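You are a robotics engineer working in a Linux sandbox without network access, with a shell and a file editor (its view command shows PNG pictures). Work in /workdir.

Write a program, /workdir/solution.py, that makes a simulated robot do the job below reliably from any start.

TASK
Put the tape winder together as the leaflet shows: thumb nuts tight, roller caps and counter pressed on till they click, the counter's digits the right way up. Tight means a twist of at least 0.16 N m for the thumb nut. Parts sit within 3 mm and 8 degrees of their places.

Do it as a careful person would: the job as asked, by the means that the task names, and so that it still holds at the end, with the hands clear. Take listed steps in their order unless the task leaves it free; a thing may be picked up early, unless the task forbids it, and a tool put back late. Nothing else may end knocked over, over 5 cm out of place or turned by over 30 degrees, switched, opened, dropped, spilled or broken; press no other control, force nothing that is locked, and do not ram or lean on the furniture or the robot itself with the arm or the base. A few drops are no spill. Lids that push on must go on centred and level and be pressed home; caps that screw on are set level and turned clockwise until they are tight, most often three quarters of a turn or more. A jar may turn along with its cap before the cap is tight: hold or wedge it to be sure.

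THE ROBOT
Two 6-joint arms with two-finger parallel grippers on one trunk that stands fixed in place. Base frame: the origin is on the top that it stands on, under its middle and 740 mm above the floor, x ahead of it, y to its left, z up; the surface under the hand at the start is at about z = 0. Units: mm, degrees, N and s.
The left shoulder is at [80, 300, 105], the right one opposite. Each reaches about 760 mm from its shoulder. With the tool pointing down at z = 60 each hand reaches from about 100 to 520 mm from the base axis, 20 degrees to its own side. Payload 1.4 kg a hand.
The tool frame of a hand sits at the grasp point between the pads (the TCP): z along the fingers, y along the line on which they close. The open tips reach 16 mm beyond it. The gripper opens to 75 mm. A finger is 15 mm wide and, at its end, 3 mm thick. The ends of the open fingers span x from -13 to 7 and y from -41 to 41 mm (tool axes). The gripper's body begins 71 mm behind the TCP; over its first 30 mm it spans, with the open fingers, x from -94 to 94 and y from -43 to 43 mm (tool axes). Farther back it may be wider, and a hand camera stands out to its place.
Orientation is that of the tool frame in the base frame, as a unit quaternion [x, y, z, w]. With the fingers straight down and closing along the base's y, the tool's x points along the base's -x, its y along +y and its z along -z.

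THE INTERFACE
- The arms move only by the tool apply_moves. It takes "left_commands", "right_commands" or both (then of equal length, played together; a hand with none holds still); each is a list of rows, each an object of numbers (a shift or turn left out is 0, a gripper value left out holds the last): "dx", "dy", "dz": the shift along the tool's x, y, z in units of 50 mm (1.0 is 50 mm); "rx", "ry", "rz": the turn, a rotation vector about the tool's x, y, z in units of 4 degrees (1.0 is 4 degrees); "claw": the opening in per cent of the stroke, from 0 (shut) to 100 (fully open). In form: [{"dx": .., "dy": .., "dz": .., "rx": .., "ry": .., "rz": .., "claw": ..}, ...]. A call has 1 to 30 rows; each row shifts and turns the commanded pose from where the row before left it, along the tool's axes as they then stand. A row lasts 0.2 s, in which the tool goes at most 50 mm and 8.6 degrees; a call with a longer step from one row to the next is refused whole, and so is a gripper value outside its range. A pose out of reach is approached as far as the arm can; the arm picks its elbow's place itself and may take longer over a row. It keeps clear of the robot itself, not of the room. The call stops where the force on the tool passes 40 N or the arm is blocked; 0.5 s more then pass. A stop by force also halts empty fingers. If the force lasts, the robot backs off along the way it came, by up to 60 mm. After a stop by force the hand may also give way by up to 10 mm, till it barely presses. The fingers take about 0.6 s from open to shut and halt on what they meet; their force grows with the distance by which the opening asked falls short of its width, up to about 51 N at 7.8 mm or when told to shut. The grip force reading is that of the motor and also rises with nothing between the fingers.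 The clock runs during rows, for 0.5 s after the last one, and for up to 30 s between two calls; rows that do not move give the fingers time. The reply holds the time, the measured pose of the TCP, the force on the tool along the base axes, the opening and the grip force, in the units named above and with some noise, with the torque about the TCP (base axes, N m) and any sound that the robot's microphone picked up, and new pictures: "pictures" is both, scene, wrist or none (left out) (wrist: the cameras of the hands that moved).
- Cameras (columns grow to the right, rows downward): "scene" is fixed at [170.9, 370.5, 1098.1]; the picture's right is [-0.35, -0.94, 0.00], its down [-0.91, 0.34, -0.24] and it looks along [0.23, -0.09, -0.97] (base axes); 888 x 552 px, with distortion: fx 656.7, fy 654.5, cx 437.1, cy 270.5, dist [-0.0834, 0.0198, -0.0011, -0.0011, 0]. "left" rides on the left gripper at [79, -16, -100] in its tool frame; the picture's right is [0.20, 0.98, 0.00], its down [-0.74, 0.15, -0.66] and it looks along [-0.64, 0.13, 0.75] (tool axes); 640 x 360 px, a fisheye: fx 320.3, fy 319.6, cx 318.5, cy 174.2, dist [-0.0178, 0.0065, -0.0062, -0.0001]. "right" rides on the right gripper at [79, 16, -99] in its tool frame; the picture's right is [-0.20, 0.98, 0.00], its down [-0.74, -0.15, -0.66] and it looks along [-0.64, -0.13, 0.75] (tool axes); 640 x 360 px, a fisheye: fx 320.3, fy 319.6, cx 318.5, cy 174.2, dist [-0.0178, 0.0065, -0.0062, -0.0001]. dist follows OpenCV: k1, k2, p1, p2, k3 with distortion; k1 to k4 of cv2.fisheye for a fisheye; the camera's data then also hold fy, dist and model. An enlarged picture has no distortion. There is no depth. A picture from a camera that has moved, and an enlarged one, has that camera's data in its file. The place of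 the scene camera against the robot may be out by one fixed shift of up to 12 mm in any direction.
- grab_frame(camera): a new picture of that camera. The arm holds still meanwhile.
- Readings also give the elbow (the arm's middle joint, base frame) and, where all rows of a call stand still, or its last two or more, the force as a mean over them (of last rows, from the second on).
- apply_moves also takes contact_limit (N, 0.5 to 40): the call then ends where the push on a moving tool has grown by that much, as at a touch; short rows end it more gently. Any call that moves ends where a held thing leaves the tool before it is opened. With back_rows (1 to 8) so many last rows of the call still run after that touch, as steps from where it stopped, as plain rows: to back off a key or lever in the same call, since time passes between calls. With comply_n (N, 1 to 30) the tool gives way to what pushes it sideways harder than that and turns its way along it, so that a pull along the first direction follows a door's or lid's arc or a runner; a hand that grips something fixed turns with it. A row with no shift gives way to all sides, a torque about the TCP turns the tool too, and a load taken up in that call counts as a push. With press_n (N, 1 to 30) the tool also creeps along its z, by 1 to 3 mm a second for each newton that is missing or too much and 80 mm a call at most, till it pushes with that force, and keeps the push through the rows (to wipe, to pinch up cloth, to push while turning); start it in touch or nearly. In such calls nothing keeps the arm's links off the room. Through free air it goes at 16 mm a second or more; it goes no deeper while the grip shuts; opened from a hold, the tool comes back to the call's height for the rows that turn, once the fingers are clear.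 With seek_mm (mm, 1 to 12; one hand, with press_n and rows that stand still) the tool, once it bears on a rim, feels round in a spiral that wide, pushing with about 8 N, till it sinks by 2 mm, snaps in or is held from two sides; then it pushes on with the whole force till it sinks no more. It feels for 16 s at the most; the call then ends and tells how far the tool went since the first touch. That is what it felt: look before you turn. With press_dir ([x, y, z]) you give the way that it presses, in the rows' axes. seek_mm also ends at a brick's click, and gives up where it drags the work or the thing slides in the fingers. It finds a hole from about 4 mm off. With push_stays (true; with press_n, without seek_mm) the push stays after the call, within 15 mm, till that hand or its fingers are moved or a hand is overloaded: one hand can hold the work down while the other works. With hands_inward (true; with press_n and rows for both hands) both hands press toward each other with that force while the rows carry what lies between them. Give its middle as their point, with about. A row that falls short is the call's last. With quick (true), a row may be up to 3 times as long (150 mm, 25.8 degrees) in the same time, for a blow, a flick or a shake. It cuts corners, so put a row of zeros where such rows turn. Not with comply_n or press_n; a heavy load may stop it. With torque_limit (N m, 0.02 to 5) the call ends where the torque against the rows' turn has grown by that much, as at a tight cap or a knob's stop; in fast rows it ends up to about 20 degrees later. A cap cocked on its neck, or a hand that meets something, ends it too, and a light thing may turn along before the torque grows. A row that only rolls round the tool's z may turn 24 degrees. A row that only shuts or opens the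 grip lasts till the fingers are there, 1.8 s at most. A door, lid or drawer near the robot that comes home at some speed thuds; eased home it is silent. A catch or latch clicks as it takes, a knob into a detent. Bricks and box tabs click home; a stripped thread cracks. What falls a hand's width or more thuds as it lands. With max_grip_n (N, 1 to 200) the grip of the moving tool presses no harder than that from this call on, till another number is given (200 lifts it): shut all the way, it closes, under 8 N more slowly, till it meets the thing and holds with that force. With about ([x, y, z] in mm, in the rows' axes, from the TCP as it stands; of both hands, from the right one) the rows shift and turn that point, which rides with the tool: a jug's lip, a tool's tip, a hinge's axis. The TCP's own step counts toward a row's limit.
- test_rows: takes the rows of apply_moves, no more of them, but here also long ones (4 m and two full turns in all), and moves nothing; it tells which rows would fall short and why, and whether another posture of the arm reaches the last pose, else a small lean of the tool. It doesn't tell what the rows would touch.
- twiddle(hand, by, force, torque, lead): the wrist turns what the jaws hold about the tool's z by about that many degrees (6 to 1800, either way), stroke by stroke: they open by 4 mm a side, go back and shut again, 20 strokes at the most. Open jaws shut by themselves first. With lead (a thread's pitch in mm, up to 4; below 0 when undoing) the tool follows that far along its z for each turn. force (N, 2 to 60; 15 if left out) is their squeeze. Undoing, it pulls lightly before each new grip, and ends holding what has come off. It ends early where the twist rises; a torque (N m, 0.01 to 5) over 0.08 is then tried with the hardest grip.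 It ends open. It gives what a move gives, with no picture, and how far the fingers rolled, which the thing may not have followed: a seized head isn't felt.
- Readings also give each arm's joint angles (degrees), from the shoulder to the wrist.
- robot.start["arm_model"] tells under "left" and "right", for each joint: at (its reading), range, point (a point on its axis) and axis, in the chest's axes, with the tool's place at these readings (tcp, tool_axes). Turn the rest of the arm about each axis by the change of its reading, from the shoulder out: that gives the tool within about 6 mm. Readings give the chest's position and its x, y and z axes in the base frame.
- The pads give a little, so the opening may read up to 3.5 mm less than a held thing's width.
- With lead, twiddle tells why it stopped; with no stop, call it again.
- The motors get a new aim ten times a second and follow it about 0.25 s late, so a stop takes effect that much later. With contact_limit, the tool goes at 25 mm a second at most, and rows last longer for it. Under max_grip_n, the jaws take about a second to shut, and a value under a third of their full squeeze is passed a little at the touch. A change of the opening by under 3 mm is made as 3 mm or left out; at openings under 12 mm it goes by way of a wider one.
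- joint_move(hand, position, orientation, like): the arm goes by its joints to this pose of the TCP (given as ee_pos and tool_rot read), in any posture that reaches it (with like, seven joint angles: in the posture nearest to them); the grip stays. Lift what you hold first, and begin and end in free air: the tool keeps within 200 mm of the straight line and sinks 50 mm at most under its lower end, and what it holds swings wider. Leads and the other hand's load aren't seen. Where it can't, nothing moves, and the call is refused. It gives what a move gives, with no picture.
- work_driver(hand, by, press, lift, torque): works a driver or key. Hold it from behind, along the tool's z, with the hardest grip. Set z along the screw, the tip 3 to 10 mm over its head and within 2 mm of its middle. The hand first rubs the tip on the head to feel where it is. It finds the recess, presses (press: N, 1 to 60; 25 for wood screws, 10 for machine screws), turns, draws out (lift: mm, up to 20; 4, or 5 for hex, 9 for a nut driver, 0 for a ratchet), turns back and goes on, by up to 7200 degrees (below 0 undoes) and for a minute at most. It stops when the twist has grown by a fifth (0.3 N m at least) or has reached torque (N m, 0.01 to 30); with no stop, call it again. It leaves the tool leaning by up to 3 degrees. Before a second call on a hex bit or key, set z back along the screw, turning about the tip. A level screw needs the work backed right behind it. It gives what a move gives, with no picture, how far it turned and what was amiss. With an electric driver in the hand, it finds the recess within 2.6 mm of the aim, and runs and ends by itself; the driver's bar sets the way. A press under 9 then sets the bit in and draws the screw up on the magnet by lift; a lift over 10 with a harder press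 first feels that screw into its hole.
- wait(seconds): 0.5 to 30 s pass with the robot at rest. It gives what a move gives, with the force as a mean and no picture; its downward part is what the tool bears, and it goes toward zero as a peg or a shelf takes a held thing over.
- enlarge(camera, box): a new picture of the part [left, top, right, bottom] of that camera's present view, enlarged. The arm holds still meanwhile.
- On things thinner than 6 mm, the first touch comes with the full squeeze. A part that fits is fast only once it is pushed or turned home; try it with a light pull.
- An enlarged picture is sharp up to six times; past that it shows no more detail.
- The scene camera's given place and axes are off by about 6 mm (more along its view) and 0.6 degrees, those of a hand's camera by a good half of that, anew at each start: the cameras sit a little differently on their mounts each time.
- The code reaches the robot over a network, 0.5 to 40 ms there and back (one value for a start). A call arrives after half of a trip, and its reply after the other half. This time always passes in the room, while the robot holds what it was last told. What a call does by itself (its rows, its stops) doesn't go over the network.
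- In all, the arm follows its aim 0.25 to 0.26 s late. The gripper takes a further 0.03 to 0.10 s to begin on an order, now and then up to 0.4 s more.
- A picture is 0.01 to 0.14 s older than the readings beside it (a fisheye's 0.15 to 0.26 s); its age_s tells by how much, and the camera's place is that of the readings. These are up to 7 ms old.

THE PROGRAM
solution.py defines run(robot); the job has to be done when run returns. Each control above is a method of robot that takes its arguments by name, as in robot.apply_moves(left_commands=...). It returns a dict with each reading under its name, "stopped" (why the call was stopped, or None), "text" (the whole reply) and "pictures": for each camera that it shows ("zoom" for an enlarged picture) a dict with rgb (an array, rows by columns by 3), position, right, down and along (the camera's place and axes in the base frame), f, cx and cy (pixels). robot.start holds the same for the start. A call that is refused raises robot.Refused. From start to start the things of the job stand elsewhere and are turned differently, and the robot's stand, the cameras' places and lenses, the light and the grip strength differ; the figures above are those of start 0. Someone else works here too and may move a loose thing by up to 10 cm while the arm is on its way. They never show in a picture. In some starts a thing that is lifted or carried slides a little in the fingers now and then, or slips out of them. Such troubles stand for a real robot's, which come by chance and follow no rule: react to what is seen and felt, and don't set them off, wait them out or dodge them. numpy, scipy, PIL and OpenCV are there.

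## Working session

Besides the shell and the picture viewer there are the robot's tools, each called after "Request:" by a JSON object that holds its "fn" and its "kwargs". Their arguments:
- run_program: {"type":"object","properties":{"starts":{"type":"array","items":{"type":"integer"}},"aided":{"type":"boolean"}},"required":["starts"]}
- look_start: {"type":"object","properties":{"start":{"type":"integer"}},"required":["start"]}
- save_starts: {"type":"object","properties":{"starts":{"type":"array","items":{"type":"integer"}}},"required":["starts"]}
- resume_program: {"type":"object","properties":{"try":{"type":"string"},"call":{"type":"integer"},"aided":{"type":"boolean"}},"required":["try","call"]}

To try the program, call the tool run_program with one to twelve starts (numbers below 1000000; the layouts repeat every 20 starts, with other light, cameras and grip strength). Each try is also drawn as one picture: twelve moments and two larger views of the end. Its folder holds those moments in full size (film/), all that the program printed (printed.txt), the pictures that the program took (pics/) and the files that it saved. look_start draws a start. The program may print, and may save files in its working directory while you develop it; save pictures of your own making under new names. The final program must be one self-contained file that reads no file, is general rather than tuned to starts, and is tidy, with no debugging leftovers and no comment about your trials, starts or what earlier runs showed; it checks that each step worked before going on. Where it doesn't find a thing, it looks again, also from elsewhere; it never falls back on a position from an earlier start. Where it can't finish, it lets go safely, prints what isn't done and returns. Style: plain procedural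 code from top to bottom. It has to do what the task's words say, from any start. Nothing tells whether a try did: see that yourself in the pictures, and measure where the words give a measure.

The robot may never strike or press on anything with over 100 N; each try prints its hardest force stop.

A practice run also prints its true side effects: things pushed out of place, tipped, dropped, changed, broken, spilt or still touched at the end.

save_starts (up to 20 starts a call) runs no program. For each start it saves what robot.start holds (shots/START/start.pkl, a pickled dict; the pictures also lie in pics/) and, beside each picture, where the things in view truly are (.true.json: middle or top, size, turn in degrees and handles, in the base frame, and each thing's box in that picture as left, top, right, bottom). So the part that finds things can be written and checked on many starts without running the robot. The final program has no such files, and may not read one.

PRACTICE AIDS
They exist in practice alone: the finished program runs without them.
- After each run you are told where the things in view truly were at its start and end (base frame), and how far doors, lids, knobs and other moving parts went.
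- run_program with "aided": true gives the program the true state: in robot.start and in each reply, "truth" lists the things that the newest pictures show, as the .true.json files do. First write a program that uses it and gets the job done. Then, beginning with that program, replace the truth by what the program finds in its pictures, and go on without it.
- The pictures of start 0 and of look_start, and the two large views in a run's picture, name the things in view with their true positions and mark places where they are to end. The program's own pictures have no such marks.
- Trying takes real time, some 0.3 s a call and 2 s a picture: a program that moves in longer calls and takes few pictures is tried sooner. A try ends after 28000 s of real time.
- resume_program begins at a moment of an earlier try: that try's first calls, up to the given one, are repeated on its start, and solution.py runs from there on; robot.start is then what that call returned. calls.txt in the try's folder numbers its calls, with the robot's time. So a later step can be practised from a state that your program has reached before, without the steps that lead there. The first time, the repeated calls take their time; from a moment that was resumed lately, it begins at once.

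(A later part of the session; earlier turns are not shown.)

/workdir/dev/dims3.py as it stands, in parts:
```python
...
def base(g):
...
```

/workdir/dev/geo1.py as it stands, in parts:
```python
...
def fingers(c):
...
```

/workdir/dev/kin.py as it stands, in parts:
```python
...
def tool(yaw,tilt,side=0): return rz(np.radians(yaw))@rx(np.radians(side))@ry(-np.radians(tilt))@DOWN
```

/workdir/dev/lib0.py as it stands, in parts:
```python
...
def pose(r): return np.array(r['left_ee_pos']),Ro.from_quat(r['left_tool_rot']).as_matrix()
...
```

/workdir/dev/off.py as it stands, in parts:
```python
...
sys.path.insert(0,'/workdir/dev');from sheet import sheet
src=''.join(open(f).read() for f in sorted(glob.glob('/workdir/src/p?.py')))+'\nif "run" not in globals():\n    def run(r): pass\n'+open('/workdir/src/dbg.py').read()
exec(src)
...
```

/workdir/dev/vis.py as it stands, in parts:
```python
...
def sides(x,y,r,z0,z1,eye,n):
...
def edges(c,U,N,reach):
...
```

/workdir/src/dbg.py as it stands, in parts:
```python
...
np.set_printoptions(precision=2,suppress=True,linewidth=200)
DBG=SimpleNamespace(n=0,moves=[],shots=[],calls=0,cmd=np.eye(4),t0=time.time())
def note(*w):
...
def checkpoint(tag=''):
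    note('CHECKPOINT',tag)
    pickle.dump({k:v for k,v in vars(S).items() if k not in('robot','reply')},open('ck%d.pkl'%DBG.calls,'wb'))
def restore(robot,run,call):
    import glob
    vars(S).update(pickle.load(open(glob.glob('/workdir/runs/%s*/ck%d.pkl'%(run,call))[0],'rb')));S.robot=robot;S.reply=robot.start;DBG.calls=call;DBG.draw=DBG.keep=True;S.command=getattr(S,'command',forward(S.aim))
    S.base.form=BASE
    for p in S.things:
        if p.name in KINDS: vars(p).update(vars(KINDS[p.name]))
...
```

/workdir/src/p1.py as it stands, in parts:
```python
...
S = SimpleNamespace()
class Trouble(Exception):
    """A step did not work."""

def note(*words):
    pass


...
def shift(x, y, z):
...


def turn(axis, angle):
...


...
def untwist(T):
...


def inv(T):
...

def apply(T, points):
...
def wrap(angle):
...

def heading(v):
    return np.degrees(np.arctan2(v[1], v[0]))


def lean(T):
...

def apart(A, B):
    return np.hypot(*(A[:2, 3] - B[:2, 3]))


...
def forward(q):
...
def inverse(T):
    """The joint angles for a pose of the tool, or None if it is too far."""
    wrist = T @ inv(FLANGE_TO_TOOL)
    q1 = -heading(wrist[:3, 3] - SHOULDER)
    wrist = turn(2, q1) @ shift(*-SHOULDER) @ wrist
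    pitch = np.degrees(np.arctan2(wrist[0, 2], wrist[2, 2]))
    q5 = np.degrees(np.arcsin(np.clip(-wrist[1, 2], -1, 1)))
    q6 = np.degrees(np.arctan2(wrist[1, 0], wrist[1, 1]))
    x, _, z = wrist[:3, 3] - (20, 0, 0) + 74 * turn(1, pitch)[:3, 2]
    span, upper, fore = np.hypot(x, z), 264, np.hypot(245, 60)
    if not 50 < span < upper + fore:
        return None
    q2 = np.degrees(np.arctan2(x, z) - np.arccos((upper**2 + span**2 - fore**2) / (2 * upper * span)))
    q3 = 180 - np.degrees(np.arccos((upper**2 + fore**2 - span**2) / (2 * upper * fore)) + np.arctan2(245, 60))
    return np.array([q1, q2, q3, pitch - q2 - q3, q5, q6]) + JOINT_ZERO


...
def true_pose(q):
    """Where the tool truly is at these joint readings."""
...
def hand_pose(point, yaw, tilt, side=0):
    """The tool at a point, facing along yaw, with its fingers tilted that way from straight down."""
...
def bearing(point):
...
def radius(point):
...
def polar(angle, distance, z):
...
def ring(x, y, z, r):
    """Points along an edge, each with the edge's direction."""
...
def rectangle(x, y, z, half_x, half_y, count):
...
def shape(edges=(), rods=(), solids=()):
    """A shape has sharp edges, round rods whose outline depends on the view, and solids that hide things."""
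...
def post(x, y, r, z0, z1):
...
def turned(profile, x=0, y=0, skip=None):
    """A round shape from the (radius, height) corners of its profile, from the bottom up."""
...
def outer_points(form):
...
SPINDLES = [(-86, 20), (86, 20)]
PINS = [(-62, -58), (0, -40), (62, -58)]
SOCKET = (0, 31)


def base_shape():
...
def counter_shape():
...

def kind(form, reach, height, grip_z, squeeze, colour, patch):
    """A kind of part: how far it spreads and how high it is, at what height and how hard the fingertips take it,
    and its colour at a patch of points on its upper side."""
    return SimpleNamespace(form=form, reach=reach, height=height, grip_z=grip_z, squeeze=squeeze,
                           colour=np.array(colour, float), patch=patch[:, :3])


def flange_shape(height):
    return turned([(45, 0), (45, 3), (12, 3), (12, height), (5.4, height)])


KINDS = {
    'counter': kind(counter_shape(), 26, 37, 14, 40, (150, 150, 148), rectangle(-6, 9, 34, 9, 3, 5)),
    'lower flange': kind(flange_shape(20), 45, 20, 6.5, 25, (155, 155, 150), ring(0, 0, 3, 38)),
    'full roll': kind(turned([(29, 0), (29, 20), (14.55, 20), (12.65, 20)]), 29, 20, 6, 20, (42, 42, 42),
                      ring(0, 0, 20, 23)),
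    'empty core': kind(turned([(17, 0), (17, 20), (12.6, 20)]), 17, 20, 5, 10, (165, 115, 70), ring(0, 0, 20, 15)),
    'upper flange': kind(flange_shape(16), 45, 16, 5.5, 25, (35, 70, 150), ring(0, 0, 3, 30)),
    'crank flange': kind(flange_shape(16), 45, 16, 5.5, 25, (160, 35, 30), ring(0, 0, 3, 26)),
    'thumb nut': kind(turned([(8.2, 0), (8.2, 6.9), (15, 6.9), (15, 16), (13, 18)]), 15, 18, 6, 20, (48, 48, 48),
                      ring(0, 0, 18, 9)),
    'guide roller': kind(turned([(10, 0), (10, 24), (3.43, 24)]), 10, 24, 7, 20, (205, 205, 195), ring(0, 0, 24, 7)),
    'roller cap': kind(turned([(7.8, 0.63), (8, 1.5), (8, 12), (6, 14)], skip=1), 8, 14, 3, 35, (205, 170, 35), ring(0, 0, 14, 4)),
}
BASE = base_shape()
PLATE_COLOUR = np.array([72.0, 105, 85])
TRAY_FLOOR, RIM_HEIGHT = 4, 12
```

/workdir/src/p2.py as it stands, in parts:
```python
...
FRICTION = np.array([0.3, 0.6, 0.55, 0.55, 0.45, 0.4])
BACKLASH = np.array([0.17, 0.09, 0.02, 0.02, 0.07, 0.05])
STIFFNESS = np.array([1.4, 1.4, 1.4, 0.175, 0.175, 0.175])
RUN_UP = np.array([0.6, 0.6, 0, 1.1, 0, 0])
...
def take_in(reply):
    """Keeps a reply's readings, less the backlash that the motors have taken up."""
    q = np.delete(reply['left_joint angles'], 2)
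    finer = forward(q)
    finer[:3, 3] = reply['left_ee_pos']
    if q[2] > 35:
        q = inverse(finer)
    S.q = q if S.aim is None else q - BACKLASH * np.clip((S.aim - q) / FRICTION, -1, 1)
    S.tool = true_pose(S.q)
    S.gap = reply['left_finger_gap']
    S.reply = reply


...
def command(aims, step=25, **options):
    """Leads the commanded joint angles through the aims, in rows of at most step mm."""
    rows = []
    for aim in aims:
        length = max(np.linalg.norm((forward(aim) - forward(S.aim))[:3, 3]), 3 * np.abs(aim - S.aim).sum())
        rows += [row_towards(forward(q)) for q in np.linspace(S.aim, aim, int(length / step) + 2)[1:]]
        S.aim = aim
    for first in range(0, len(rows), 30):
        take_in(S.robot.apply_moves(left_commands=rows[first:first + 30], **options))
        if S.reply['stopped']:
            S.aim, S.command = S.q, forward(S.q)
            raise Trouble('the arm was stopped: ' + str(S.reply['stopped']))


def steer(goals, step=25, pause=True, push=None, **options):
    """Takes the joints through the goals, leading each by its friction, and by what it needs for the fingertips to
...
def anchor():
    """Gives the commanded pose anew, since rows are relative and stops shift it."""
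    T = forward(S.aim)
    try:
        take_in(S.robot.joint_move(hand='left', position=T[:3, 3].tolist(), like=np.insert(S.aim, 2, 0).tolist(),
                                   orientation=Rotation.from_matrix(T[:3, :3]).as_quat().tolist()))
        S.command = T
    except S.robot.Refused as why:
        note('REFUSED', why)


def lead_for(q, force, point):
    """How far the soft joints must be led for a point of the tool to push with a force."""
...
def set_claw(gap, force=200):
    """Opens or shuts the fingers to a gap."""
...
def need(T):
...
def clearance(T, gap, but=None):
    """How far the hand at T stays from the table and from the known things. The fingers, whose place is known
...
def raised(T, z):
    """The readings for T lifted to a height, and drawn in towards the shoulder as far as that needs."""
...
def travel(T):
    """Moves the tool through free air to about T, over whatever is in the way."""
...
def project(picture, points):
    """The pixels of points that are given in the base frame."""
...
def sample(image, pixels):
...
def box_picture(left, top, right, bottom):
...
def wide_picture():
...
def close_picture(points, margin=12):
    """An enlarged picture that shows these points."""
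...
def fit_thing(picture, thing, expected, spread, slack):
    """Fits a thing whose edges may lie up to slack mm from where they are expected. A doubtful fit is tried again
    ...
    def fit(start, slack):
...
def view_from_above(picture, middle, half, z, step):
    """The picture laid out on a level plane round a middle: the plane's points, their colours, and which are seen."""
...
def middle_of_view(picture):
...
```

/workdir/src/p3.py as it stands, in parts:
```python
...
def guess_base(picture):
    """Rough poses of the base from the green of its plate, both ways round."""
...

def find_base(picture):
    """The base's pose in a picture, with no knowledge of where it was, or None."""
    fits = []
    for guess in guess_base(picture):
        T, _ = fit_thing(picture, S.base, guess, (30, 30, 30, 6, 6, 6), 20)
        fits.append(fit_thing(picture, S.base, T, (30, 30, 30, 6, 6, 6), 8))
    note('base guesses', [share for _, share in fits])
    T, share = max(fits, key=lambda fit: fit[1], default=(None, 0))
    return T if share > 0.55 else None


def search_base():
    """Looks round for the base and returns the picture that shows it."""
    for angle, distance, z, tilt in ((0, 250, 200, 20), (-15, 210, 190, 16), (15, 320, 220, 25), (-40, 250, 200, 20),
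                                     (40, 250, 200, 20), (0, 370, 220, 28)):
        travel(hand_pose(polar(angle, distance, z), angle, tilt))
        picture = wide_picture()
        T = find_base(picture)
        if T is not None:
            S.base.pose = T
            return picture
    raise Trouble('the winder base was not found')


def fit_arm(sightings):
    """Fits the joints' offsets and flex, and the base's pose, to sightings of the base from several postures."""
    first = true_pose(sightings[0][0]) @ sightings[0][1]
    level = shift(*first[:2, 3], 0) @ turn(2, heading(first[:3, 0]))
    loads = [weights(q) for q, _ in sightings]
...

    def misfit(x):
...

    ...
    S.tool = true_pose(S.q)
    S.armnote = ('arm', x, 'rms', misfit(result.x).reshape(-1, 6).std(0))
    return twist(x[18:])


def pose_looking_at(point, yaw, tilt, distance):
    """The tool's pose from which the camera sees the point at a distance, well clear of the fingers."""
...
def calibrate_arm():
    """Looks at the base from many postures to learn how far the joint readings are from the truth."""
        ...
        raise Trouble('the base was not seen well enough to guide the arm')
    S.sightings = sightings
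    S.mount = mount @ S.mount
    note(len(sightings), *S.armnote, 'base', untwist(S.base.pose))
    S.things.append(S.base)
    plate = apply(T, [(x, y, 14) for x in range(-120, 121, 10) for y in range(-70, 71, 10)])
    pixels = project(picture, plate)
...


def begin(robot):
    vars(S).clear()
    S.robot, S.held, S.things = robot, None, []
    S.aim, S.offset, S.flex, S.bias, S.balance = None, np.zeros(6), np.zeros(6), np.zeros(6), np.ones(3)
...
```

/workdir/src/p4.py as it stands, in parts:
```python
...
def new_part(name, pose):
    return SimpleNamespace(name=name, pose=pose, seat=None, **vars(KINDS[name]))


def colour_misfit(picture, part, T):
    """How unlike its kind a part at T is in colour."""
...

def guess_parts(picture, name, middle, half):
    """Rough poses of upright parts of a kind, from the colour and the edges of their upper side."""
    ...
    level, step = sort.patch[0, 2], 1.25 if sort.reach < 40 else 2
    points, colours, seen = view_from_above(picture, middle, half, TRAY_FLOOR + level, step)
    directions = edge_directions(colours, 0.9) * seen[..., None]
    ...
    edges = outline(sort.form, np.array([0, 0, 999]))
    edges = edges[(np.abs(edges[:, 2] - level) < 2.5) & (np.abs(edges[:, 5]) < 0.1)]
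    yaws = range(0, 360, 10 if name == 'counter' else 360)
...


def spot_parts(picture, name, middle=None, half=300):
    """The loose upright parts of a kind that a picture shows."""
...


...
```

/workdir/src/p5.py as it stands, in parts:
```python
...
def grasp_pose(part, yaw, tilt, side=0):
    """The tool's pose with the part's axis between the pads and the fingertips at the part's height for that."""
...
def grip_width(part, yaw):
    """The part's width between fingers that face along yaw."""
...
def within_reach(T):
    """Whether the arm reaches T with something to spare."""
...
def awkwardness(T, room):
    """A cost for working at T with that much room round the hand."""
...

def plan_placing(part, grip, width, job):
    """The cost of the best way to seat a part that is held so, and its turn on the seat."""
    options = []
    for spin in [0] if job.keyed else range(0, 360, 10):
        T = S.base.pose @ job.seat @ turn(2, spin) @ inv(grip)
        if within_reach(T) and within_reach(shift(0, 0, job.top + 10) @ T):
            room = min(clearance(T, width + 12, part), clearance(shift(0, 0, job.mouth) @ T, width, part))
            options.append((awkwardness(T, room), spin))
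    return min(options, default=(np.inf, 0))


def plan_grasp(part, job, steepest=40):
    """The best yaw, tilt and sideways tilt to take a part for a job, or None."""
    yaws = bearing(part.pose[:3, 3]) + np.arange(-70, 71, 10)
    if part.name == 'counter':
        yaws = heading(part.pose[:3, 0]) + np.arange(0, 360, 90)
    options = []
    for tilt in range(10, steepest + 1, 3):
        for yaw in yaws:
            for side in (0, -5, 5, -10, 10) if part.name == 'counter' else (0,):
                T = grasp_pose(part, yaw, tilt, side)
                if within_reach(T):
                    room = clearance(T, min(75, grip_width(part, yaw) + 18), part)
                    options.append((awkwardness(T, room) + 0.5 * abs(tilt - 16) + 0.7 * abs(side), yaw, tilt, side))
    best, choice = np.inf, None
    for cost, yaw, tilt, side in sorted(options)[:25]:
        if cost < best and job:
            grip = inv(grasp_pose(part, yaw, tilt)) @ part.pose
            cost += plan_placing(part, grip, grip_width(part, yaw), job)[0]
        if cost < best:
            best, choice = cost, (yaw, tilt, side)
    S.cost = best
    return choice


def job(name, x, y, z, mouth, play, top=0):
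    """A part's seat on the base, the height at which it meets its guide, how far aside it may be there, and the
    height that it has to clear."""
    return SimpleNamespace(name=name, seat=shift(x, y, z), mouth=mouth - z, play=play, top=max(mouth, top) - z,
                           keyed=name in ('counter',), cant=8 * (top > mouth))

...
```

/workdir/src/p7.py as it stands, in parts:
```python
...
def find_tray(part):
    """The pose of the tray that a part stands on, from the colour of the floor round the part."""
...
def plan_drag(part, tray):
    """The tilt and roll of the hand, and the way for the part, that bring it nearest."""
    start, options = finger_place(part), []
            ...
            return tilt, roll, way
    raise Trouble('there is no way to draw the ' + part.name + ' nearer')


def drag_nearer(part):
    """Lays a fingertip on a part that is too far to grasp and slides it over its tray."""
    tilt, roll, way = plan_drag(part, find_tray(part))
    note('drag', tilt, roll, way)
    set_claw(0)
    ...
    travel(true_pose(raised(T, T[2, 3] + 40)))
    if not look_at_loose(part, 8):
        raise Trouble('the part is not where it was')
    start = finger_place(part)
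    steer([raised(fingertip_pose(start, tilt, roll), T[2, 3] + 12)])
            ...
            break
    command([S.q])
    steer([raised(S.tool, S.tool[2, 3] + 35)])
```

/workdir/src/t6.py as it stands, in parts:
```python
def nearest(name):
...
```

View /workdir/pics/s.png

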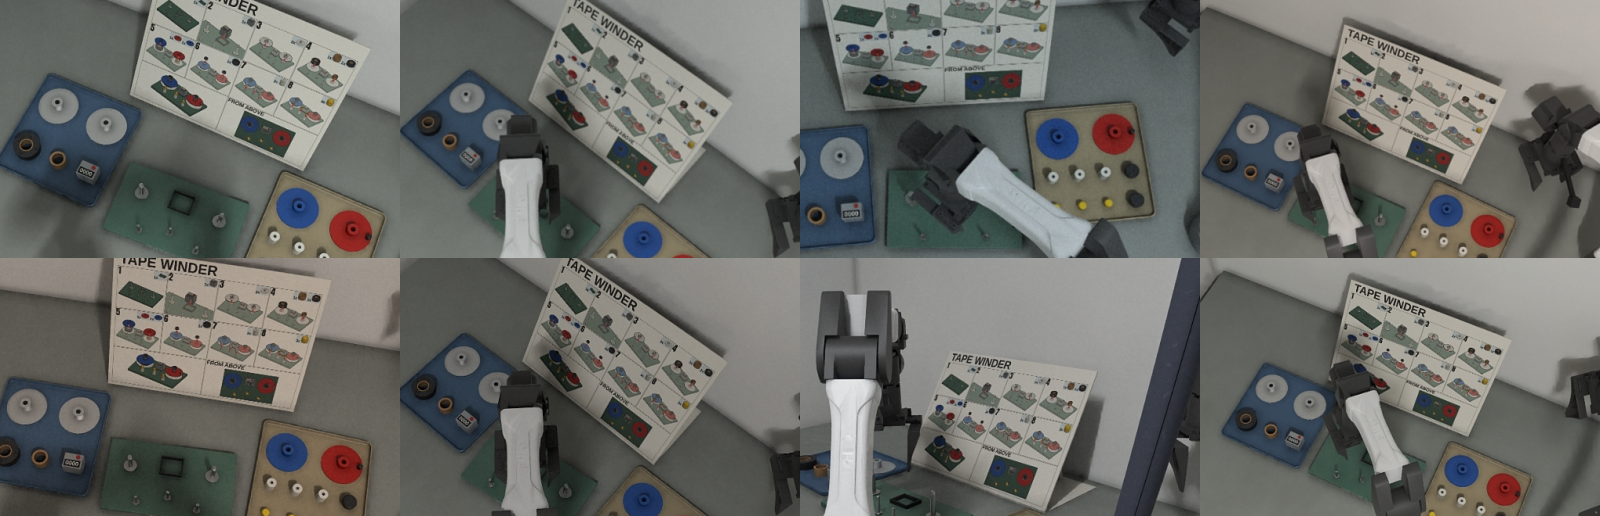

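```bash
cd /workdir && cp -r src src_v1 && python3 - <<'E'
p=open('src/p1.py').read()
a=p.index('def kind(');b=p.index('BASE = base_shape()')
p=p[:a]+'''def flange_shape(height):
    return turned([(45, 0), (45, 3), (12, 3), (12, height), (5.4, height)])


def crank_shape():
    form, knob = flange_shape(16), turned([(5, 3), (5, 14), (3, 16)], *KNOB)
    return shape(form.edges + knob.edges, form.rods + knob.rods, form.solids + knob.solids)


def kind(form, reach, height, grip_z, squeeze, colour, patch, keyed=False):
    """A kind of part: how far it spreads and how high it is, at what height and how hard the fingertips take it,
    its colour at a patch of points on its upper side, and whether it matters which way it faces."""
    return SimpleNamespace(form=form, reach=reach, height=height, grip_z=grip_z, squeeze=squeeze,
                           colour=np.array(colour, float), patch=patch[:, :3], keyed=keyed)


KINDS = {
    'counter': kind(counter_shape(), 26, 37, 14, 40, (150, 150, 148), rectangle(-6, 9, 34, 9, 3, 5), True),
    'lower flange': kind(flange_shape(20), 45, 20, 6.5, 30, (155, 155, 150), ring(0, 0, 3, 38)),
    'full roll': kind(turned([(29, 0), (29, 20), (14.55, 20), (12.65, 20)]), 29, 20, 6, 20, (42, 42, 42),
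                      ring(0, 0, 20, 23)),
    'empty core': kind(turned([(17, 0), (17, 20), (12.6, 20)]), 17, 20, 5, 10, (165, 115, 70), ring(0, 0, 20, 15)),
    'upper flange': kind(flange_shape(16), 45, 16, 5.5, 30, (35, 70, 150), ring(0, 0, 3, 30)),
    'crank flange': kind(crank_shape(), 45, 16, 5.5, 30, (160, 35, 30), ring(0, 0, 3, 26), True),
    'thumb nut': kind(turned([(8.2, 0), (8.2, 6.9), (15, 6.9), (15, 16), (13, 18)]), 15, 18, 6, 20, (48, 48, 48),
                      ring(0, 0, 18, 9)),
    'guide roller': kind(turned([(10, 0), (10, 24), (3.43, 24)]), 10, 24, 7, 20, (205, 205, 195), ring(0, 0, 24, 7)),
    'roller cap': kind(turned([(7.8, 0.63), (8, 1.5), (8, 12), (6, 14)], skip=1), 8, 14, 3, 35, (205, 170, 35),
                       ring(0, 0, 14, 4)),
}
'''+p[b:]
p=p.replace("SOCKET = (0, 31)\n","SOCKET = (0, 31)\nKNOB = (37, 0)\n")
p=p.replace("TRAY_FLOOR, RIM_HEIGHT = 4, 12","TRAY_FLOOR, RIM_HEIGHT, PLATE_HEIGHT = 4, 12, 14")
p=p.replace('''def heading(v):''','''def angle_between(A, B):
    return np.linalg.norm(untwist(inv(A) @ B)[3:])


def heading(v):''')
p=p.replace('''def apart(A, B):''','''def upright(T):
    return shift(*T[:3, 3]) @ turn(2, heading(T[:3, 0]))


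def apart(A, B):''')
open('src/p1.py','w').write(p)

p=open('src/p2.py').read()
p=p.replace('''    S.reply = reply
''','''    S.clicked |= 'snap' in reply['text']
    S.reply = reply
''')
p=p.replace('''            raise Trouble('the arm was stopped: ' + str(S.reply['stopped']))
''','''            raise Stop(S.reply['stopped'])
''')
p=p.replace("    except S.robot.Refused as why:\n        note('REFUSED', why)\n","    except S.robot.Refused:\n        note('REFUSED')\n        pass\n")
open('src/p2.py','w').write(p)
p=open('src/p1.py').read()
p=p.replace('''def note(''','''class Stop(Trouble):
    """The robot ended a move early."""


def note(''')
open('src/p1.py','w').write(p)

p=open('src/p3.py').read()
p=p.replace('''    fits = []
    for guess in guess_base(picture):
        T, _ =''','''    fits = []
    for guess in guess_base(picture):
        place_base(guess)
        T, _ =''')
p=p.replace('''def find_base(picture):''','''def place_base(T):
    S.base.pose = T
    for thing in S.things:
        if thing.seat is not None:
            thing.pose = T @ thing.seat


def find_base(picture):''')
p=p.replace("            S.base.pose = T\n            return picture","            place_base(T)\n            return picture")
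p=p.replace("    S.armnote = ('arm', x, 'rms', misfit(result.x).reshape(-1, 6).std(0))\n","    note('arm', len(sightings), x[:12], 'rms', misfit(result.x).reshape(-1, 6).std(0)) if len(sightings) > 10 else 0\n")
p=p.replace("    S.sightings = sightings\n","").replace("note(len(sightings), *S.armnote, 'base', untwist(S.base.pose))","note(len(sightings), 'base', untwist(S.base.pose))")
p=p.replace("S.robot, S.held, S.things = robot, None, []","S.robot, S.held, S.things, S.clicked = robot, None, [], False")
p=p.replace("(x, y, 14) for x in range(-120","(x, y, PLATE_HEIGHT) for x in range(-120")
open('src/p3.py','w').write(p)

p=open('src/p4.py').read()
a=p.index('def spot_parts')
p=p[:a]+'''def face_knob(picture, T):
    """A crank's pose, turned so that its knob lies on the darkest place of the picture."""
    knob = post(*KNOB, 0, 4, 16)[:, :3]
    poses = [T @ turn(2, yaw) for yaw in range(0, 360, 3)]
    return min(poses, key=lambda P: sample(picture.image, project(picture, apply(P, knob))).mean())


def over_plate(T):
    return (np.abs(apply(inv(S.base.pose), T[:3, 3])[:2]) < (135, 80)).all()


def over_leaflet(T):
    x, y, _ = apply(inv(S.base.pose), T[:3, 3])
    return abs(x) < 300 and y > 215


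def spot_parts(picture, name):
    """The loose upright parts of a kind that a picture shows, each with the share of its edges that are seen."""
    found = []
    for guess in guess_parts(picture, name):
        if over_plate(guess):
            ray = picture.eye - apply(guess, (0, 0, KINDS[name].patch[0, 2]))
            guess = shift(*ray / ray[2] * (PLATE_HEIGHT - TRAY_FLOOR)) @ guess
        if name == 'crank flange':
            guess = face_knob(picture, guess)
        part = new_part(name, guess)
        part.pose, part.share = fit_thing(picture, part, guess, (4, 4, 2, 0.2, 0.2, 6), 2.5)
        if part.share > 0.55 and colour_misfit(picture, part, part.pose) < 1.2 and not over_leaflet(part.pose):
            found.append(part)
    return found


def look_towards(point, distance=290):
    """Brings the camera over a point, or as near to that as the arm can, and takes a wide picture."""
    tilt = np.interp(radius(point), (300, 700), (14, 33))
    T = pose_looking_at(point, bearing(point), tilt, distance)
    travel(true_pose(raised(T, 130)))
    return wide_picture()


def known(name):
    return [thing for thing in S.things if thing.name == name]


def forget(part):
    S.things = [thing for thing in S.things if thing is not part]


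def take_stock(picture, names):
    """Adds the parts that a picture shows to the known ones, and keeps the best seen where there are too many."""
    found = [part for name in names for part in spot_parts(picture, name)]
    for part in sorted(found, key=lambda part: -part.share - part.reach / 200):
        if all(apart(part.pose, other.pose) > 0.8 * (part.reach + other.reach) for other in S.things[1:]):
            S.things.append(part)
            note('found', part.name, part.pose[:3, 3], heading(part.pose[:3, 0]), part.share)
            if len(known(part.name)) > sum(job.name == part.name for job in JOBS):
                forget(min(known(part.name), key=lambda other: other.share + (other.seat is not None)))


def tray_views():
    return apply(S.base.pose, [(-285, 40, 0), (285, 20, 0), (-285, 120, 0), (285, 110, 0)])


def survey():
    """Looks for the parts on both sides of the base."""
    for point in tray_views():
        take_stock(look_towards(point), KINDS)


def search(name, near):
    """Looks for one more part of a kind: near a point first, then on the trays and all round the base."""
    count = len(known(name))
    around = apply(S.base.pose, [(x, y, 0) for x, y in ((0, 0), (-130, 100), (130, 100), (200, -100), (0, -130),
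                                                        (-200, -100), (400, 60))])
    for point in [near] + sorted([*tray_views(), *around], key=lambda point: np.linalg.norm(point - near)):
        take_stock(look_towards(np.r_[point[:2], 0]), [name])
        if len(known(name)) > count:
            return
    raise Trouble('a ' + name + ' was not found standing upright')
'''
p=p.replace("def guess_parts(picture, name, middle, half):","def guess_parts(picture, name):").replace("view_from_above(picture, middle, half, TRAY_FLOOR + level, step)","view_from_above(picture, middle_of_view(picture), 300, TRAY_FLOOR + level, step)")
p=p.replace("edges = edges[(np.abs(edges[:, 2] - level) < 2.5) & (np.abs(edges[:, 5]) < 0.1)]","edges = edges[(np.abs(edges[:, 2] - level) < 2.5) & (np.abs(edges[:, 5]) < 0.1)]")
p=p.replace("return SimpleNamespace(name=name, pose=pose, seat=None, **vars(KINDS[name]))","return SimpleNamespace(name=name, pose=pose, seat=None, share=1, **vars(KINDS[name]))")
open('src/p4.py','w').write(p)

p=open('src/p5.py').read()
a=p.index('def plan_placing')
p=p[:a]+'''def plan_placing(part, grip, width, job):
    """The cost of the best way to seat a part that is held so, and its turn on the seat."""
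    options = []
    for spin in [0] if part.keyed else range(0, 360, 10):
        T = S.base.pose @ job.seat @ turn(2, spin) @ inv(grip)
        swung = [S.base.pose @ job.seat @ turn(2, spin + side * job.swing) @ inv(grip) for side in (-1, 1)]
        if all(within_reach(P) and within_reach(shift(0, 0, job.top + 10) @ P) for P in [T] + swung):
            room = min(clearance(T, width + 12, part), clearance(shift(0, 0, job.mouth) @ T, width, part))
            options.append((awkwardness(T, room), spin))
    return min(options, default=(np.inf, None))


def plan_grasp(part, job, steepest):
    """The best yaw, tilt and sideways tilt to take a part for a job, or None."""
    yaws = bearing(part.pose[:3, 3]) + np.arange(-70, 71, 10)
    if part.name == 'counter':
        yaws = heading(part.pose[:3, 0]) + np.arange(0, 360, 90)
    options = []
    for tilt in range(10, steepest + 1, 3):
        for yaw in yaws:
            for side in (0, -5, 5, -10, 10) if part.name == 'counter' else (0,):
                T = grasp_pose(part, yaw, tilt, side)
                if within_reach(T):
                    room = clearance(T, min(75, grip_width(part, yaw) + 18), part)
                    options.append((awkwardness(T, room) + 0.5 * abs(tilt - 16) + 0.7 * abs(side), yaw, tilt, side))
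    best, choice = np.inf, None
    for cost, yaw, tilt, side in sorted(options):
        if cost < best:
            grip = inv(grasp_pose(part, yaw, tilt)) @ part.pose
            cost += plan_placing(part, grip, grip_width(part, yaw), job)[0]
        if cost < best:
            best, choice = cost, (yaw, tilt, side)
    note('plan', part.name, choice, best)
    return choice


def job(name, place, z, mouth, inside, play, top=0, cant=0, swing=0):
    """Where a part goes on the base. Its foot meets its guide at the height mouth, with that much play, is on the
    guide below the height inside, and has to clear the height top before. It is offered with a cant, and needs room
    for a swing to both sides. The job keeps the heights as counted from the seat."""
    return SimpleNamespace(name=name, seat=shift(*place, z), mouth=mouth - z, inside=inside - z, play=play,
                           top=max(mouth, top) - z, cant=cant, swing=swing)


JOBS = ([job('counter', SOCKET, 14, 21.85, 19.5, 1.1)] +
        [job('lower flange', place, 17.5, 67.1, 65, 1.5) for place in SPINDLES] +
        [job('empty core', SPINDLES[1], 20.5, 37.5, 35, 1.1, top=67, cant=8),
         job('full roll', SPINDLES[0], 20.5, 37.5, 35, 1.1, top=67, cant=8),
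         job('upper flange', SPINDLES[0], 40.7, 67.1, 65, 1.5),
         job('crank flange', SPINDLES[1], 40.7, 67.1, 65, 1.5)] +
        [job('thumb nut', place, 58.3, 67.1, 66.7, 1, swing=40) for place in SPINDLES] +
        [job('guide roller', place, 17.5, 51.9, 49.5, 1.1) for place in PINS] +
        [job('roller cap', place, 44, 51.9, 50.9, 1) for place in PINS])
'''
open('src/p5.py','w').write(p)
E
cat > src/p6.py <<'E'


# ---------------------------------------------------------------- taking a part

def joint_shifts(point, goal):
    """The turns of the waist, shoulder and wrist that bring a point on the hand to a goal, and the way in mm
    that each of them makes up."""
    carried = apply(inv(S.tool), point)
    joints = np.eye(6)[[0, 1, 3]]
    rates = np.array([apply(true_pose(S.q + 0.1 * unit), carried) - point for unit in joints]).T / 0.1
    turns = np.linalg.solve(rates, goal - point)
    return turns[:, None] * joints, turns * np.linalg.norm(rates, axis=0)


def settle(point, goal, tolerances):
    """Brings a point on the hand to a goal. Joints stick and jump, so each one that is too far off backs away and
    creeps in from the same side every time, until it comes to rest near enough."""
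    carried = apply(inv(S.tool), point)
    for _ in range(4):
        turns, ways = joint_shifts(apply(S.tool, carried), goal)
        off = np.abs(ways) > tolerances
        if not off.any():
            return
        moving = turns[off].any(0)
        goal_q = S.q + turns[off].sum(0)
        end = goal_q + moving * (FRICTION + BACKLASH + S.bias)
        start = end - moving * (2 * (FRICTION + BACKLASH) + RUN_UP)
        run_up = [end - moving * RUN_UP * share for share in np.linspace(0.9, 0, 7)]
        command([start, start] + run_up + [end], 12)
        S.bias = np.clip(S.bias + 0.5 * moving * (goal_q - S.q), -0.5, 0.5)
        note('   settle', ways, '->', joint_shifts(apply(S.tool, carried), goal)[1], S.bias)


def rise(height):
    steer([raised(S.tool, S.tool[2, 3] + height)])


def look_at_loose(part, slack):
    """Updates a loose part's pose from a close picture; tells whether it was seen there."""
    picture = close_picture(apply(part.pose, outer_points(part.form)), 2.5 * slack + 10)
    T, share = fit_thing(picture, part, upright(part.pose), (5, 5, 2, 0.2, 0.2, 6 if part.keyed else 0.01), slack)
    seen = share > 0.55 and colour_misfit(picture, part, T) < 1.6
    note('loose', part.name, T[:3, 3], 'moved', T[:3, 3] - part.pose[:3, 3], share, colour_misfit(picture, part, T))
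    if seen:
        part.pose = T
    return seen


def follow(part, slack):
    """Updates a loose part's pose; if it has gone, looks for it and gives up this try."""
    if not look_at_loose(part, slack):
        forget(part)
        rise(40)
        search(part.name, part.pose[:3, 3])
        raise Trouble('the ' + part.name + ' was not where it had been')


def look_in_hand():
    """Updates the held part's pose in the fingers."""
    part = S.held
    expected = S.tool @ S.grip
    picture = close_picture(apply(expected, outer_points(part.form)), 25)
    fits = [fit_thing(picture, part, expected, (2, 2, 2, 2, 2, 2 if part.keyed else 0.01), 2.5)]
    if fits[0][1] < 0.7:
        pinch = S.tool @ shift(0, 0, 10)
        for slid in (shift(0, 0, -5), *(pinch @ turn(1, angle) @ inv(pinch) for angle in (-10, 10))):
            fits.append(fit_thing(picture, part, slid @ expected, (3, 1, 4, 2, 6, 2 if part.keyed else 0.01), 3))
    T, share = max(fits, key=lambda fit: fit[1] + 0.08 * (fit is fits[0]))
    note('held', part.name, untwist(inv(expected) @ T), share)
    if share < 0.5 or not holding():
        raise Trouble('the ' + part.name + ' was not seen in the fingers')
    S.grip = inv(S.tool) @ T


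def holding():
    return S.width - 5 < S.gap < S.width + 3


def take(part, yaw, tilt, side):
    S.width = grip_width(part, yaw)
    set_claw(S.width + 18)
    T = grasp_pose(part, yaw, tilt, side)
    travel(true_pose(raised(T, T[2, 3] + part.height - part.grip_z + 18)))
    follow(part, 6)
    T = grasp_pose(part, yaw, tilt, side)
    steer([raised(T, T[2, 3] + 16), need(shift(0, 0, 4) @ T)], step=12)
    for _ in range(3):
        follow(part, 3)
        goal = grasp_pose(part, yaw, tilt, side)[:3, 3]
        ways = joint_shifts(S.tool[:3, 3], goal)[1]
        if (np.abs(ways) < 2).all():
            break
        settle(S.tool[:3, 3], goal, (1.8, 1.4, 1.6))
        if (np.abs(ways) < 7).all():
            break
    note('grasp miss', untwist(inv(S.tool) @ grasp_pose(part, yaw, tilt, side)))
    set_claw(0, part.squeeze)
    note('gap', S.gap, S.width, S.reply['left_finger_force'])
    if not holding():
        set_claw(S.width + 18)
        raise Trouble('the fingers did not close on the ' + part.name)
    if not part.keyed:
        part.pose = shift(*part.pose[:3, 3]) @ turn(2, yaw)
    S.held, S.grip = part, inv(S.tool) @ part.pose
    S.grip[:3, :3] = (inv(grasp_pose(part, yaw, tilt)) @ part.pose)[:3, :3]
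    S.grip = shift(0, -apply(S.grip, (0, 0, part.grip_z + 5))[1], 0) @ S.grip


def let_go():
    """Opens the fingers, takes them clear and returns the part that they held."""
    part = S.held
    relax()
    part.pose, S.held = S.tool @ S.grip, None
    set_claw(S.width + 12)
    rise(40)
    return part


# ---------------------------------------------------------------- putting a part on

def look_at_base():
    """Updates the poses of the base and of all that is on it, and returns the picture."""
    picture = box_picture(130, 0, 510, 230)
    T, share = fit_thing(picture, S.base, upright(S.base.pose), (3, 3, 1.5, 0.3, 0.3, 1), 3)
    note('base', untwist(inv(upright(S.base.pose)) @ T), share)
    if share < 0.5:
        raise Trouble('the base was not where it had been')
    place_base(T)
    return picture


def look_at_work():
    """Updates the poses of the base and of the held part."""
    expected = S.tool @ S.grip
    T, share = fit_thing(look_at_base(), S.held, expected, (0.5, 0.5, 0.5, 0.5, 0.5, 0.5), 1.5)
    note('held?', untwist(inv(expected) @ T), share)
    if share < 0.6 or np.abs(untwist(inv(expected) @ T)).max() > 0.35 or not holding():
        look_in_hand()


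def over_seat(job, spin, height, cant=0):
    """The tool's pose with the held part at a height over its seat, canted towards the hand."""
    return S.base.pose @ job.seat @ shift(0, 0, height) @ turn(2, spin) @ turn(1, -cant) @ inv(S.grip)


def off_seat(job):
    """The held part's pose as seen from its seat."""
    return inv(S.base.pose @ job.seat) @ S.tool @ S.grip


def way_to_mouth(job):
    """A canted ring aims a little short, so that its low side dips past the hub's edge."""
    aim = apply(S.base.pose @ job.seat, (0, 0, job.mouth)) - 0.2 * job.cant * (S.tool @ S.grip)[:3, 0]
    return joint_shifts((S.tool @ S.grip)[:3, 3], aim)


def line_up(job, spin):
    """Brings the held part to where the shoulder alone will lower it onto its guide."""
    steer([need(over_seat(job, spin, job.mouth + 9, job.cant))], step=10)
    for _ in range(6):
        look_at_work()
        turns, ways = way_to_mouth(job)
        askew = angle_between(S.tool, over_seat(job, spin, 0, job.cant))
        note('line up', ways, 'askew', askew)
        if askew > 3:
            steer([need(over_seat(job, spin, job.mouth + 9, job.cant))], step=10)
        elif np.hypot(ways[0], ways[2]) < job.play and ways[1] > 1:
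            return
        else:
            goal = true_pose(S.q + turns[0] + turns[2] + turns[1] * (1 - 7 / ways[1])) @ S.grip
            settle((S.tool @ S.grip)[:3, 3], goal[:3, 3], (0.6 * job.play, 3, 0.6 * job.play))
    raise Trouble('the ' + job.name + ' could not be lined up')


def bear(*forces):
    """Leads the joints so that the held part pushes with each of these forces in turn."""
    leads = [lead_for(S.q, force, S.grip[:3, 3]) for force in forces]
    command([S.q + lead + FRICTION * np.clip(lead, -1, 1) for lead in leads for _ in range(3)], step=12)


def relax():
    command([S.q] * 2, step=12)


def on_guide(job):
    x, y, z = off_seat(job)[:3, 3]
    return z < job.inside and np.hypot(x, y) < 1.2 + 0.6 * (job.inside - z)


def put_on(job):
    """Carries the held part to its guide and lowers it onto that."""
    rise(25)
    look_in_hand()
    spin = plan_placing(S.held, S.grip, S.gap, job)[1]
    if spin is None:
        raise Trouble('the ' + job.name + ' cannot be put on as it lies in the fingers')
    travel(true_pose(raised(over_seat(job, spin, job.top + 16), 0)))
    look_at_work()
    if job.top > job.mouth:
        steer([need(over_seat(job, spin, job.top + 7))], step=10)
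    for _ in range(6):
        line_up(job, spin)
        turns, ways = way_to_mouth(job)
        steer([S.q + turns[1] * (1 + 8 / ways[1])], step=3)
        if job.cant:
            bear(2.5 * (S.tool @ S.grip)[:3, 0] + (0, 0, -4))
        if off_seat(job)[2, 3] > job.inside - 2.5:
            look_at_work()
        note('lowered', untwist(off_seat(job)), 'inside', job.inside, S.reply['left_contact_force'])
        if on_guide(job):
            return
    raise Trouble('the ' + job.name + ' did not find its guide')


def spin_on_seat(job):
    return heading(off_seat(job)[:3, 0])


def slide_home(job):
    """Lowers the held part along its guide, and jiggles it where it sticks."""
    spin = 0 if S.held.keyed else spin_on_seat(job)
    for _ in range(9):
        height = off_seat(job)[2, 3]
        heights = np.linspace(height, max(height - 14, 0), 4)[1:]
        steer([need(over_seat(job, spin, z)) for z in heights], step=5, pause=False, push=(0, 0, -3))
        note('down', untwist(off_seat(job)), S.reply['left_contact_force'])
        if off_seat(job)[2, 3] < 2:
            return
        if off_seat(job)[2, 3] > height - 2:
            bear((3, 0, -2), (-3, 0, -2), (0, 3, -2), (0, -3, -2), (0, 0, -2))


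def press_home(job):
    """Presses the held part down, harder and harder, till it clicks."""
    spin = 0 if S.held.keyed else spin_on_seat(job)
    steer([need(over_seat(job, spin, max(off_seat(job)[2, 3] - 4, 1)))], step=5, pause=False, push=(0, 0, -3))
    set_claw(0)
    for force in (10, 16, 21, 26, 30, 34, 37, 42):
        if S.clicked:
            return
        bear((0, 0, -force))
        note('press', force, S.reply['left_contact_force'], untwist(off_seat(job)))
    if not S.clicked:
        raise Trouble('the ' + job.name + ' did not click')


def stroke_ends(job, spin):
    """How far the hand can swing round the held nut to both sides."""
    def free(spin):
        return all(within_reach(T) and clearance(T, S.width + 12, S.held) > 4
                   for T in (over_seat(job, spin, 0), over_seat(job, spin, job.mouth)))

    first = last = spin
    while first < spin + 60 and free(first + 10):
        first += 10
    while last > spin - 60 and free(last - 10):
        last -= 10
    return first, last


def regrip(job, grip, spin, height, force):
    """Opens the fingers, swings them back round the nut and shuts them again."""
    relax()
    set_claw(S.width + 12)
    S.grip = grip
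    spins = np.linspace(spin - (spin - spin_on_seat(job)) % 360, spin, 14)[1:]
    steer([need(over_seat(job, turned_to, height)) for turned_to in spins], pause=False)
    set_claw(0, force)
    S.grip = inv(S.tool) @ S.base.pose @ job.seat @ shift(0, 0, height) @ turn(2, spin)
    if not holding():
        raise Trouble('the fingers did not close on the thumb nut')


def screw_home(job):
    """Turns the held nut clockwise, stroke by stroke, till it resists at its seat, and then tightens it."""
    grip, spin, height = S.grip, spin_on_seat(job), off_seat(job)[2, 3]
    first, last = stroke_ends(job, spin)
    set_claw(0, 14)
    for stroke in range(int(4000 / max(first - last, 40))):
        try:
            steer([need(over_seat(job, turned_to, height)) for turned_to in np.arange(spin - 5, last - 1, -5)],
                  pause=False, push=(0, 0, -3), torque_limit=0.18)
            height -= THREAD_PITCH * (spin - last) / 360
            resists = False
        except Stop:
            resists = 'torque' in S.reply['stopped']
        if resists or stroke % 4 == 0:
            relax()
            look_at_work()
            note('stroke', stroke, first - last, 'expected', height, untwist(off_seat(job)), resists)
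            height = off_seat(job)[2, 3]
        if (resists or height < -0.2) and height < 1:
            regrip(job, grip, spin_on_seat(job) + max(wrap(first - 10 - spin_on_seat(job)), 1), height, 40)
            if tighten(job, height, last):
                return
        spin = first
        regrip(job, grip, spin, height, 14)
    raise Trouble('the thumb nut did not come tight')


def tighten(job, height, last):
    """Turns the nut on in small steps till the twist is well over what is asked, or the stroke is used up."""
    spin = spin_on_seat(job)
    for turned_to in spin - np.arange(1.5, min((spin - last) % 360, 45), 1.5):
        steer([need(over_seat(job, turned_to, height))], pause=False, push=(0, 0, -2))
        twist_on_nut = S.reply['left_wrist_torque'][2]
        note('   tighten', turned_to, spin_on_seat(job), twist_on_nut, (S.aim - S.q)[5])
        if twist_on_nut > TIGHT and (S.q - S.aim)[5] * STIFFNESS[5] > TIGHT:
            return True
    return False
E
sed -i 's/^TRAY_FLOOR, RIM_HEIGHT, PLATE_HEIGHT = 4, 12, 14/&\nTHREAD_PITCH, TIGHT = 1.25, 0.4/' src/p1.py
python3 - <<'E'
p=open('/workdir/src/p7.py').read()
p=p.replace('''    if not look_at_loose(part, 8):
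        raise Trouble('the part is not where it was')
''','''    follow(part, 8)
''')
p=p.replace('''    command([S.q])
    steer([raised(S.tool, S.tool[2, 3] + 35)])
''','''    relax()
    rise(35)
''')
p=p.replace("    raise Trouble('there is no way to draw the ' + part.name + ' nearer')\n","    return None\n")
p=p.replace('''"""The tilt and roll of the hand, and the way for the part, that bring it nearest."""''','''"""The tilt and roll of the hand, and the way for the part, that bring it nearest, or None."""''')
p=p.replace('''def drag_nearer(part):
    """Lays a fingertip on a part that is too far to grasp and slides it over its tray."""
    tilt, roll, way = plan_drag(part, find_tray(part))
''','''def drag(part, tilt, roll, way):
    """Lays a fingertip on a part that is too far to grasp and slides it over its tray."""
''')
open('/workdir/src/p7.py','w').write(p)
E
cat > src/p8.py <<'E'


# ---------------------------------------------------------------- the job

def fetch(job):
    """Takes the nearest loose part for a job, after drawing it nearer if it is too far."""
    if all(part.seat is not None for part in known(job.name)):
        search(job.name, S.base.pose[:3, 3])
    part = min([part for part in known(job.name) if part.seat is None], key=lambda part: radius(part.pose[:3, 3]))
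    for _ in range(4):
        grasp = plan_grasp(part, job, 34)
        way = None if grasp else plan_drag(part, find_tray(part))
        if not way:
            break
        drag(part, *way)
    grasp = grasp or plan_grasp(part, job, 46)
    if not grasp:
        raise Trouble('there is no way to take the ' + part.name)
    take(part, *grasp)


def look_at_seat(job, part):
    """Looks for a part on its guide; if it is there, updates its pose and returns that as seen from its seat."""
    picture = look_at_base()
    seat = S.base.pose @ job.seat
    fits = []
    for height in np.arange(0, job.mouth + 3, 4):
        expected = seat @ shift(0, 0, height)
        fits.append(fit_thing(picture, part, expected, (0.7, 0.7, 3, 1.5, 1.5, 5 if part.keyed else 0.01), 2.5))
        if fits[-1][1] > 0.75:
            break
    T, share = max(fits, key=lambda fit: fit[1])
    note('on seat', part.name, untwist(inv(seat) @ T), share, colour_misfit(picture, part, T))
    if share > 0.5 and colour_misfit(picture, part, T) < 1.6:
        part.pose = T
        return inv(seat) @ T
    return None


def seated(job, part):
    T = look_at_seat(job, part)
    return T is not None and np.linalg.norm(T[:3, 3]) < 2 and angle_between(np.eye(4), T) < 6


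def fit_part(job):
    """One try at a job; a part that is on its guide already is taken there."""
    if S.started:
        grasp = plan_grasp(S.started, job, 46)
        if not grasp:
            raise Trouble('there is no way to take the ' + job.name + ' again')
        take(S.started, *grasp)
    elif not S.held:
        fetch(job)
    if not (S.started and on_guide(job)):
        S.started = None
        put_on(job)
    S.started = S.held
    {'counter': press_home, 'roller cap': press_home, 'thumb nut': screw_home}.get(job.name, slide_home)(job)
    part = let_go()
    if not seated(job, part):
        raise Trouble('the ' + job.name + ' was not seen at its place')
    part.seat = job.seat


def put_back():
    """Sets the held part down where it was taken."""
    T = upright(S.held.pose) @ inv(S.grip)
    rise(25)
    travel(true_pose(raised(T, T[2, 3] + 25)))
    steer([need(shift(0, 0, 8) @ T), need(T)], step=5, push=(0, 0, -2))
    let_go()


def recover(job):
    """Gets the hand clear after a trouble and finds out where the part has got to."""
    part = S.held or S.started
    if S.held and not S.started:
        set_claw(0, part.squeeze)
        if holding():
            rise(25)
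            try:
                look_in_hand()
                if lean(S.tool @ S.grip) < 20 and plan_placing(part, S.grip, S.gap, job)[1] is not None:
                    return
            except Trouble:
                note('not seen in the fingers')
                pass
            if holding():
                put_back()
                return
    if S.held:
        let_go()
    else:
        relax()
        rise(40)
    S.started = None
    if part:
        forget(part)
        lost_at = part.pose[:3, 3]
        if over_plate(part.pose):
            look_towards(apply(S.base.pose @ job.seat, (0, 0, 0)), 200)
            if look_at_seat(job, part) is not None:
                S.things.append(part)
                S.started = part
                return
        search(job.name, lost_at)


def do_job(job):
    S.started, S.clicked = None, False
    for attempt in range(8):
        try:
            if attempt:
                recover(job)
            fit_part(job)
            return
        except Trouble as trouble:
            note('TROUBLE', trouble)
            print('Trying again:', trouble)
    raise Trouble('the ' + job.name + ' could not be fitted')


def withdraw():
    """Lets go of what is held and takes the hand clear."""
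    try:
        if S.held and not S.started and holding():
            put_back()
        elif S.held:
            let_go()
        travel(hand_pose(polar(10, 200, 200), 10, 20))
    except Trouble as trouble:
        print('The hand could not withdraw fully:', trouble)


def run(robot):
    left = list(JOBS)
    try:
        begin(robot)
        calibrate_arm()
        survey()
        while left:
            note('=====', left[0].name, checkpoint(left[0].name))
            do_job(left[0])
            left.pop(0)
    except (Trouble, robot.Refused) as trouble:
        print('Giving up:', trouble)
    withdraw()
    print('Not done: ' + ', '.join(job.name for job in left) if left else 'The tape winder is put together.')
E
sed -i 's/S.robot, S.held, S.things, S.clicked = robot, None, \[\], False/S.robot, S.held, S.started, S.things, S.clicked = robot, None, None, [], False/' src/p3.py
cat > src/t0.py <<'E'
_do_job=do_job
def do_job(job):
    DBG.draw=True
    _do_job(job)
E
python3 - <<'E'
p=open('/workdir/src/dbg.py').read()
p=p.replace("DBG=SimpleNamespace(n=0,","DBG=SimpleNamespace(draw=False,n=0,").replace("    note('CHECKPOINT',tag)\n","")
p=p.replace("S.command=getattr(S,'command',forward(S.aim))","S.command=getattr(S,'command',forward(S.aim));S.started=getattr(S,'started',None);S.clicked=getattr(S,'clicked',False)")
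open('/workdir/src/dbg.py','w').write(p)
E
sh b.sh t0 && python3 -c "import solution" && nproc
```

```text
2
```

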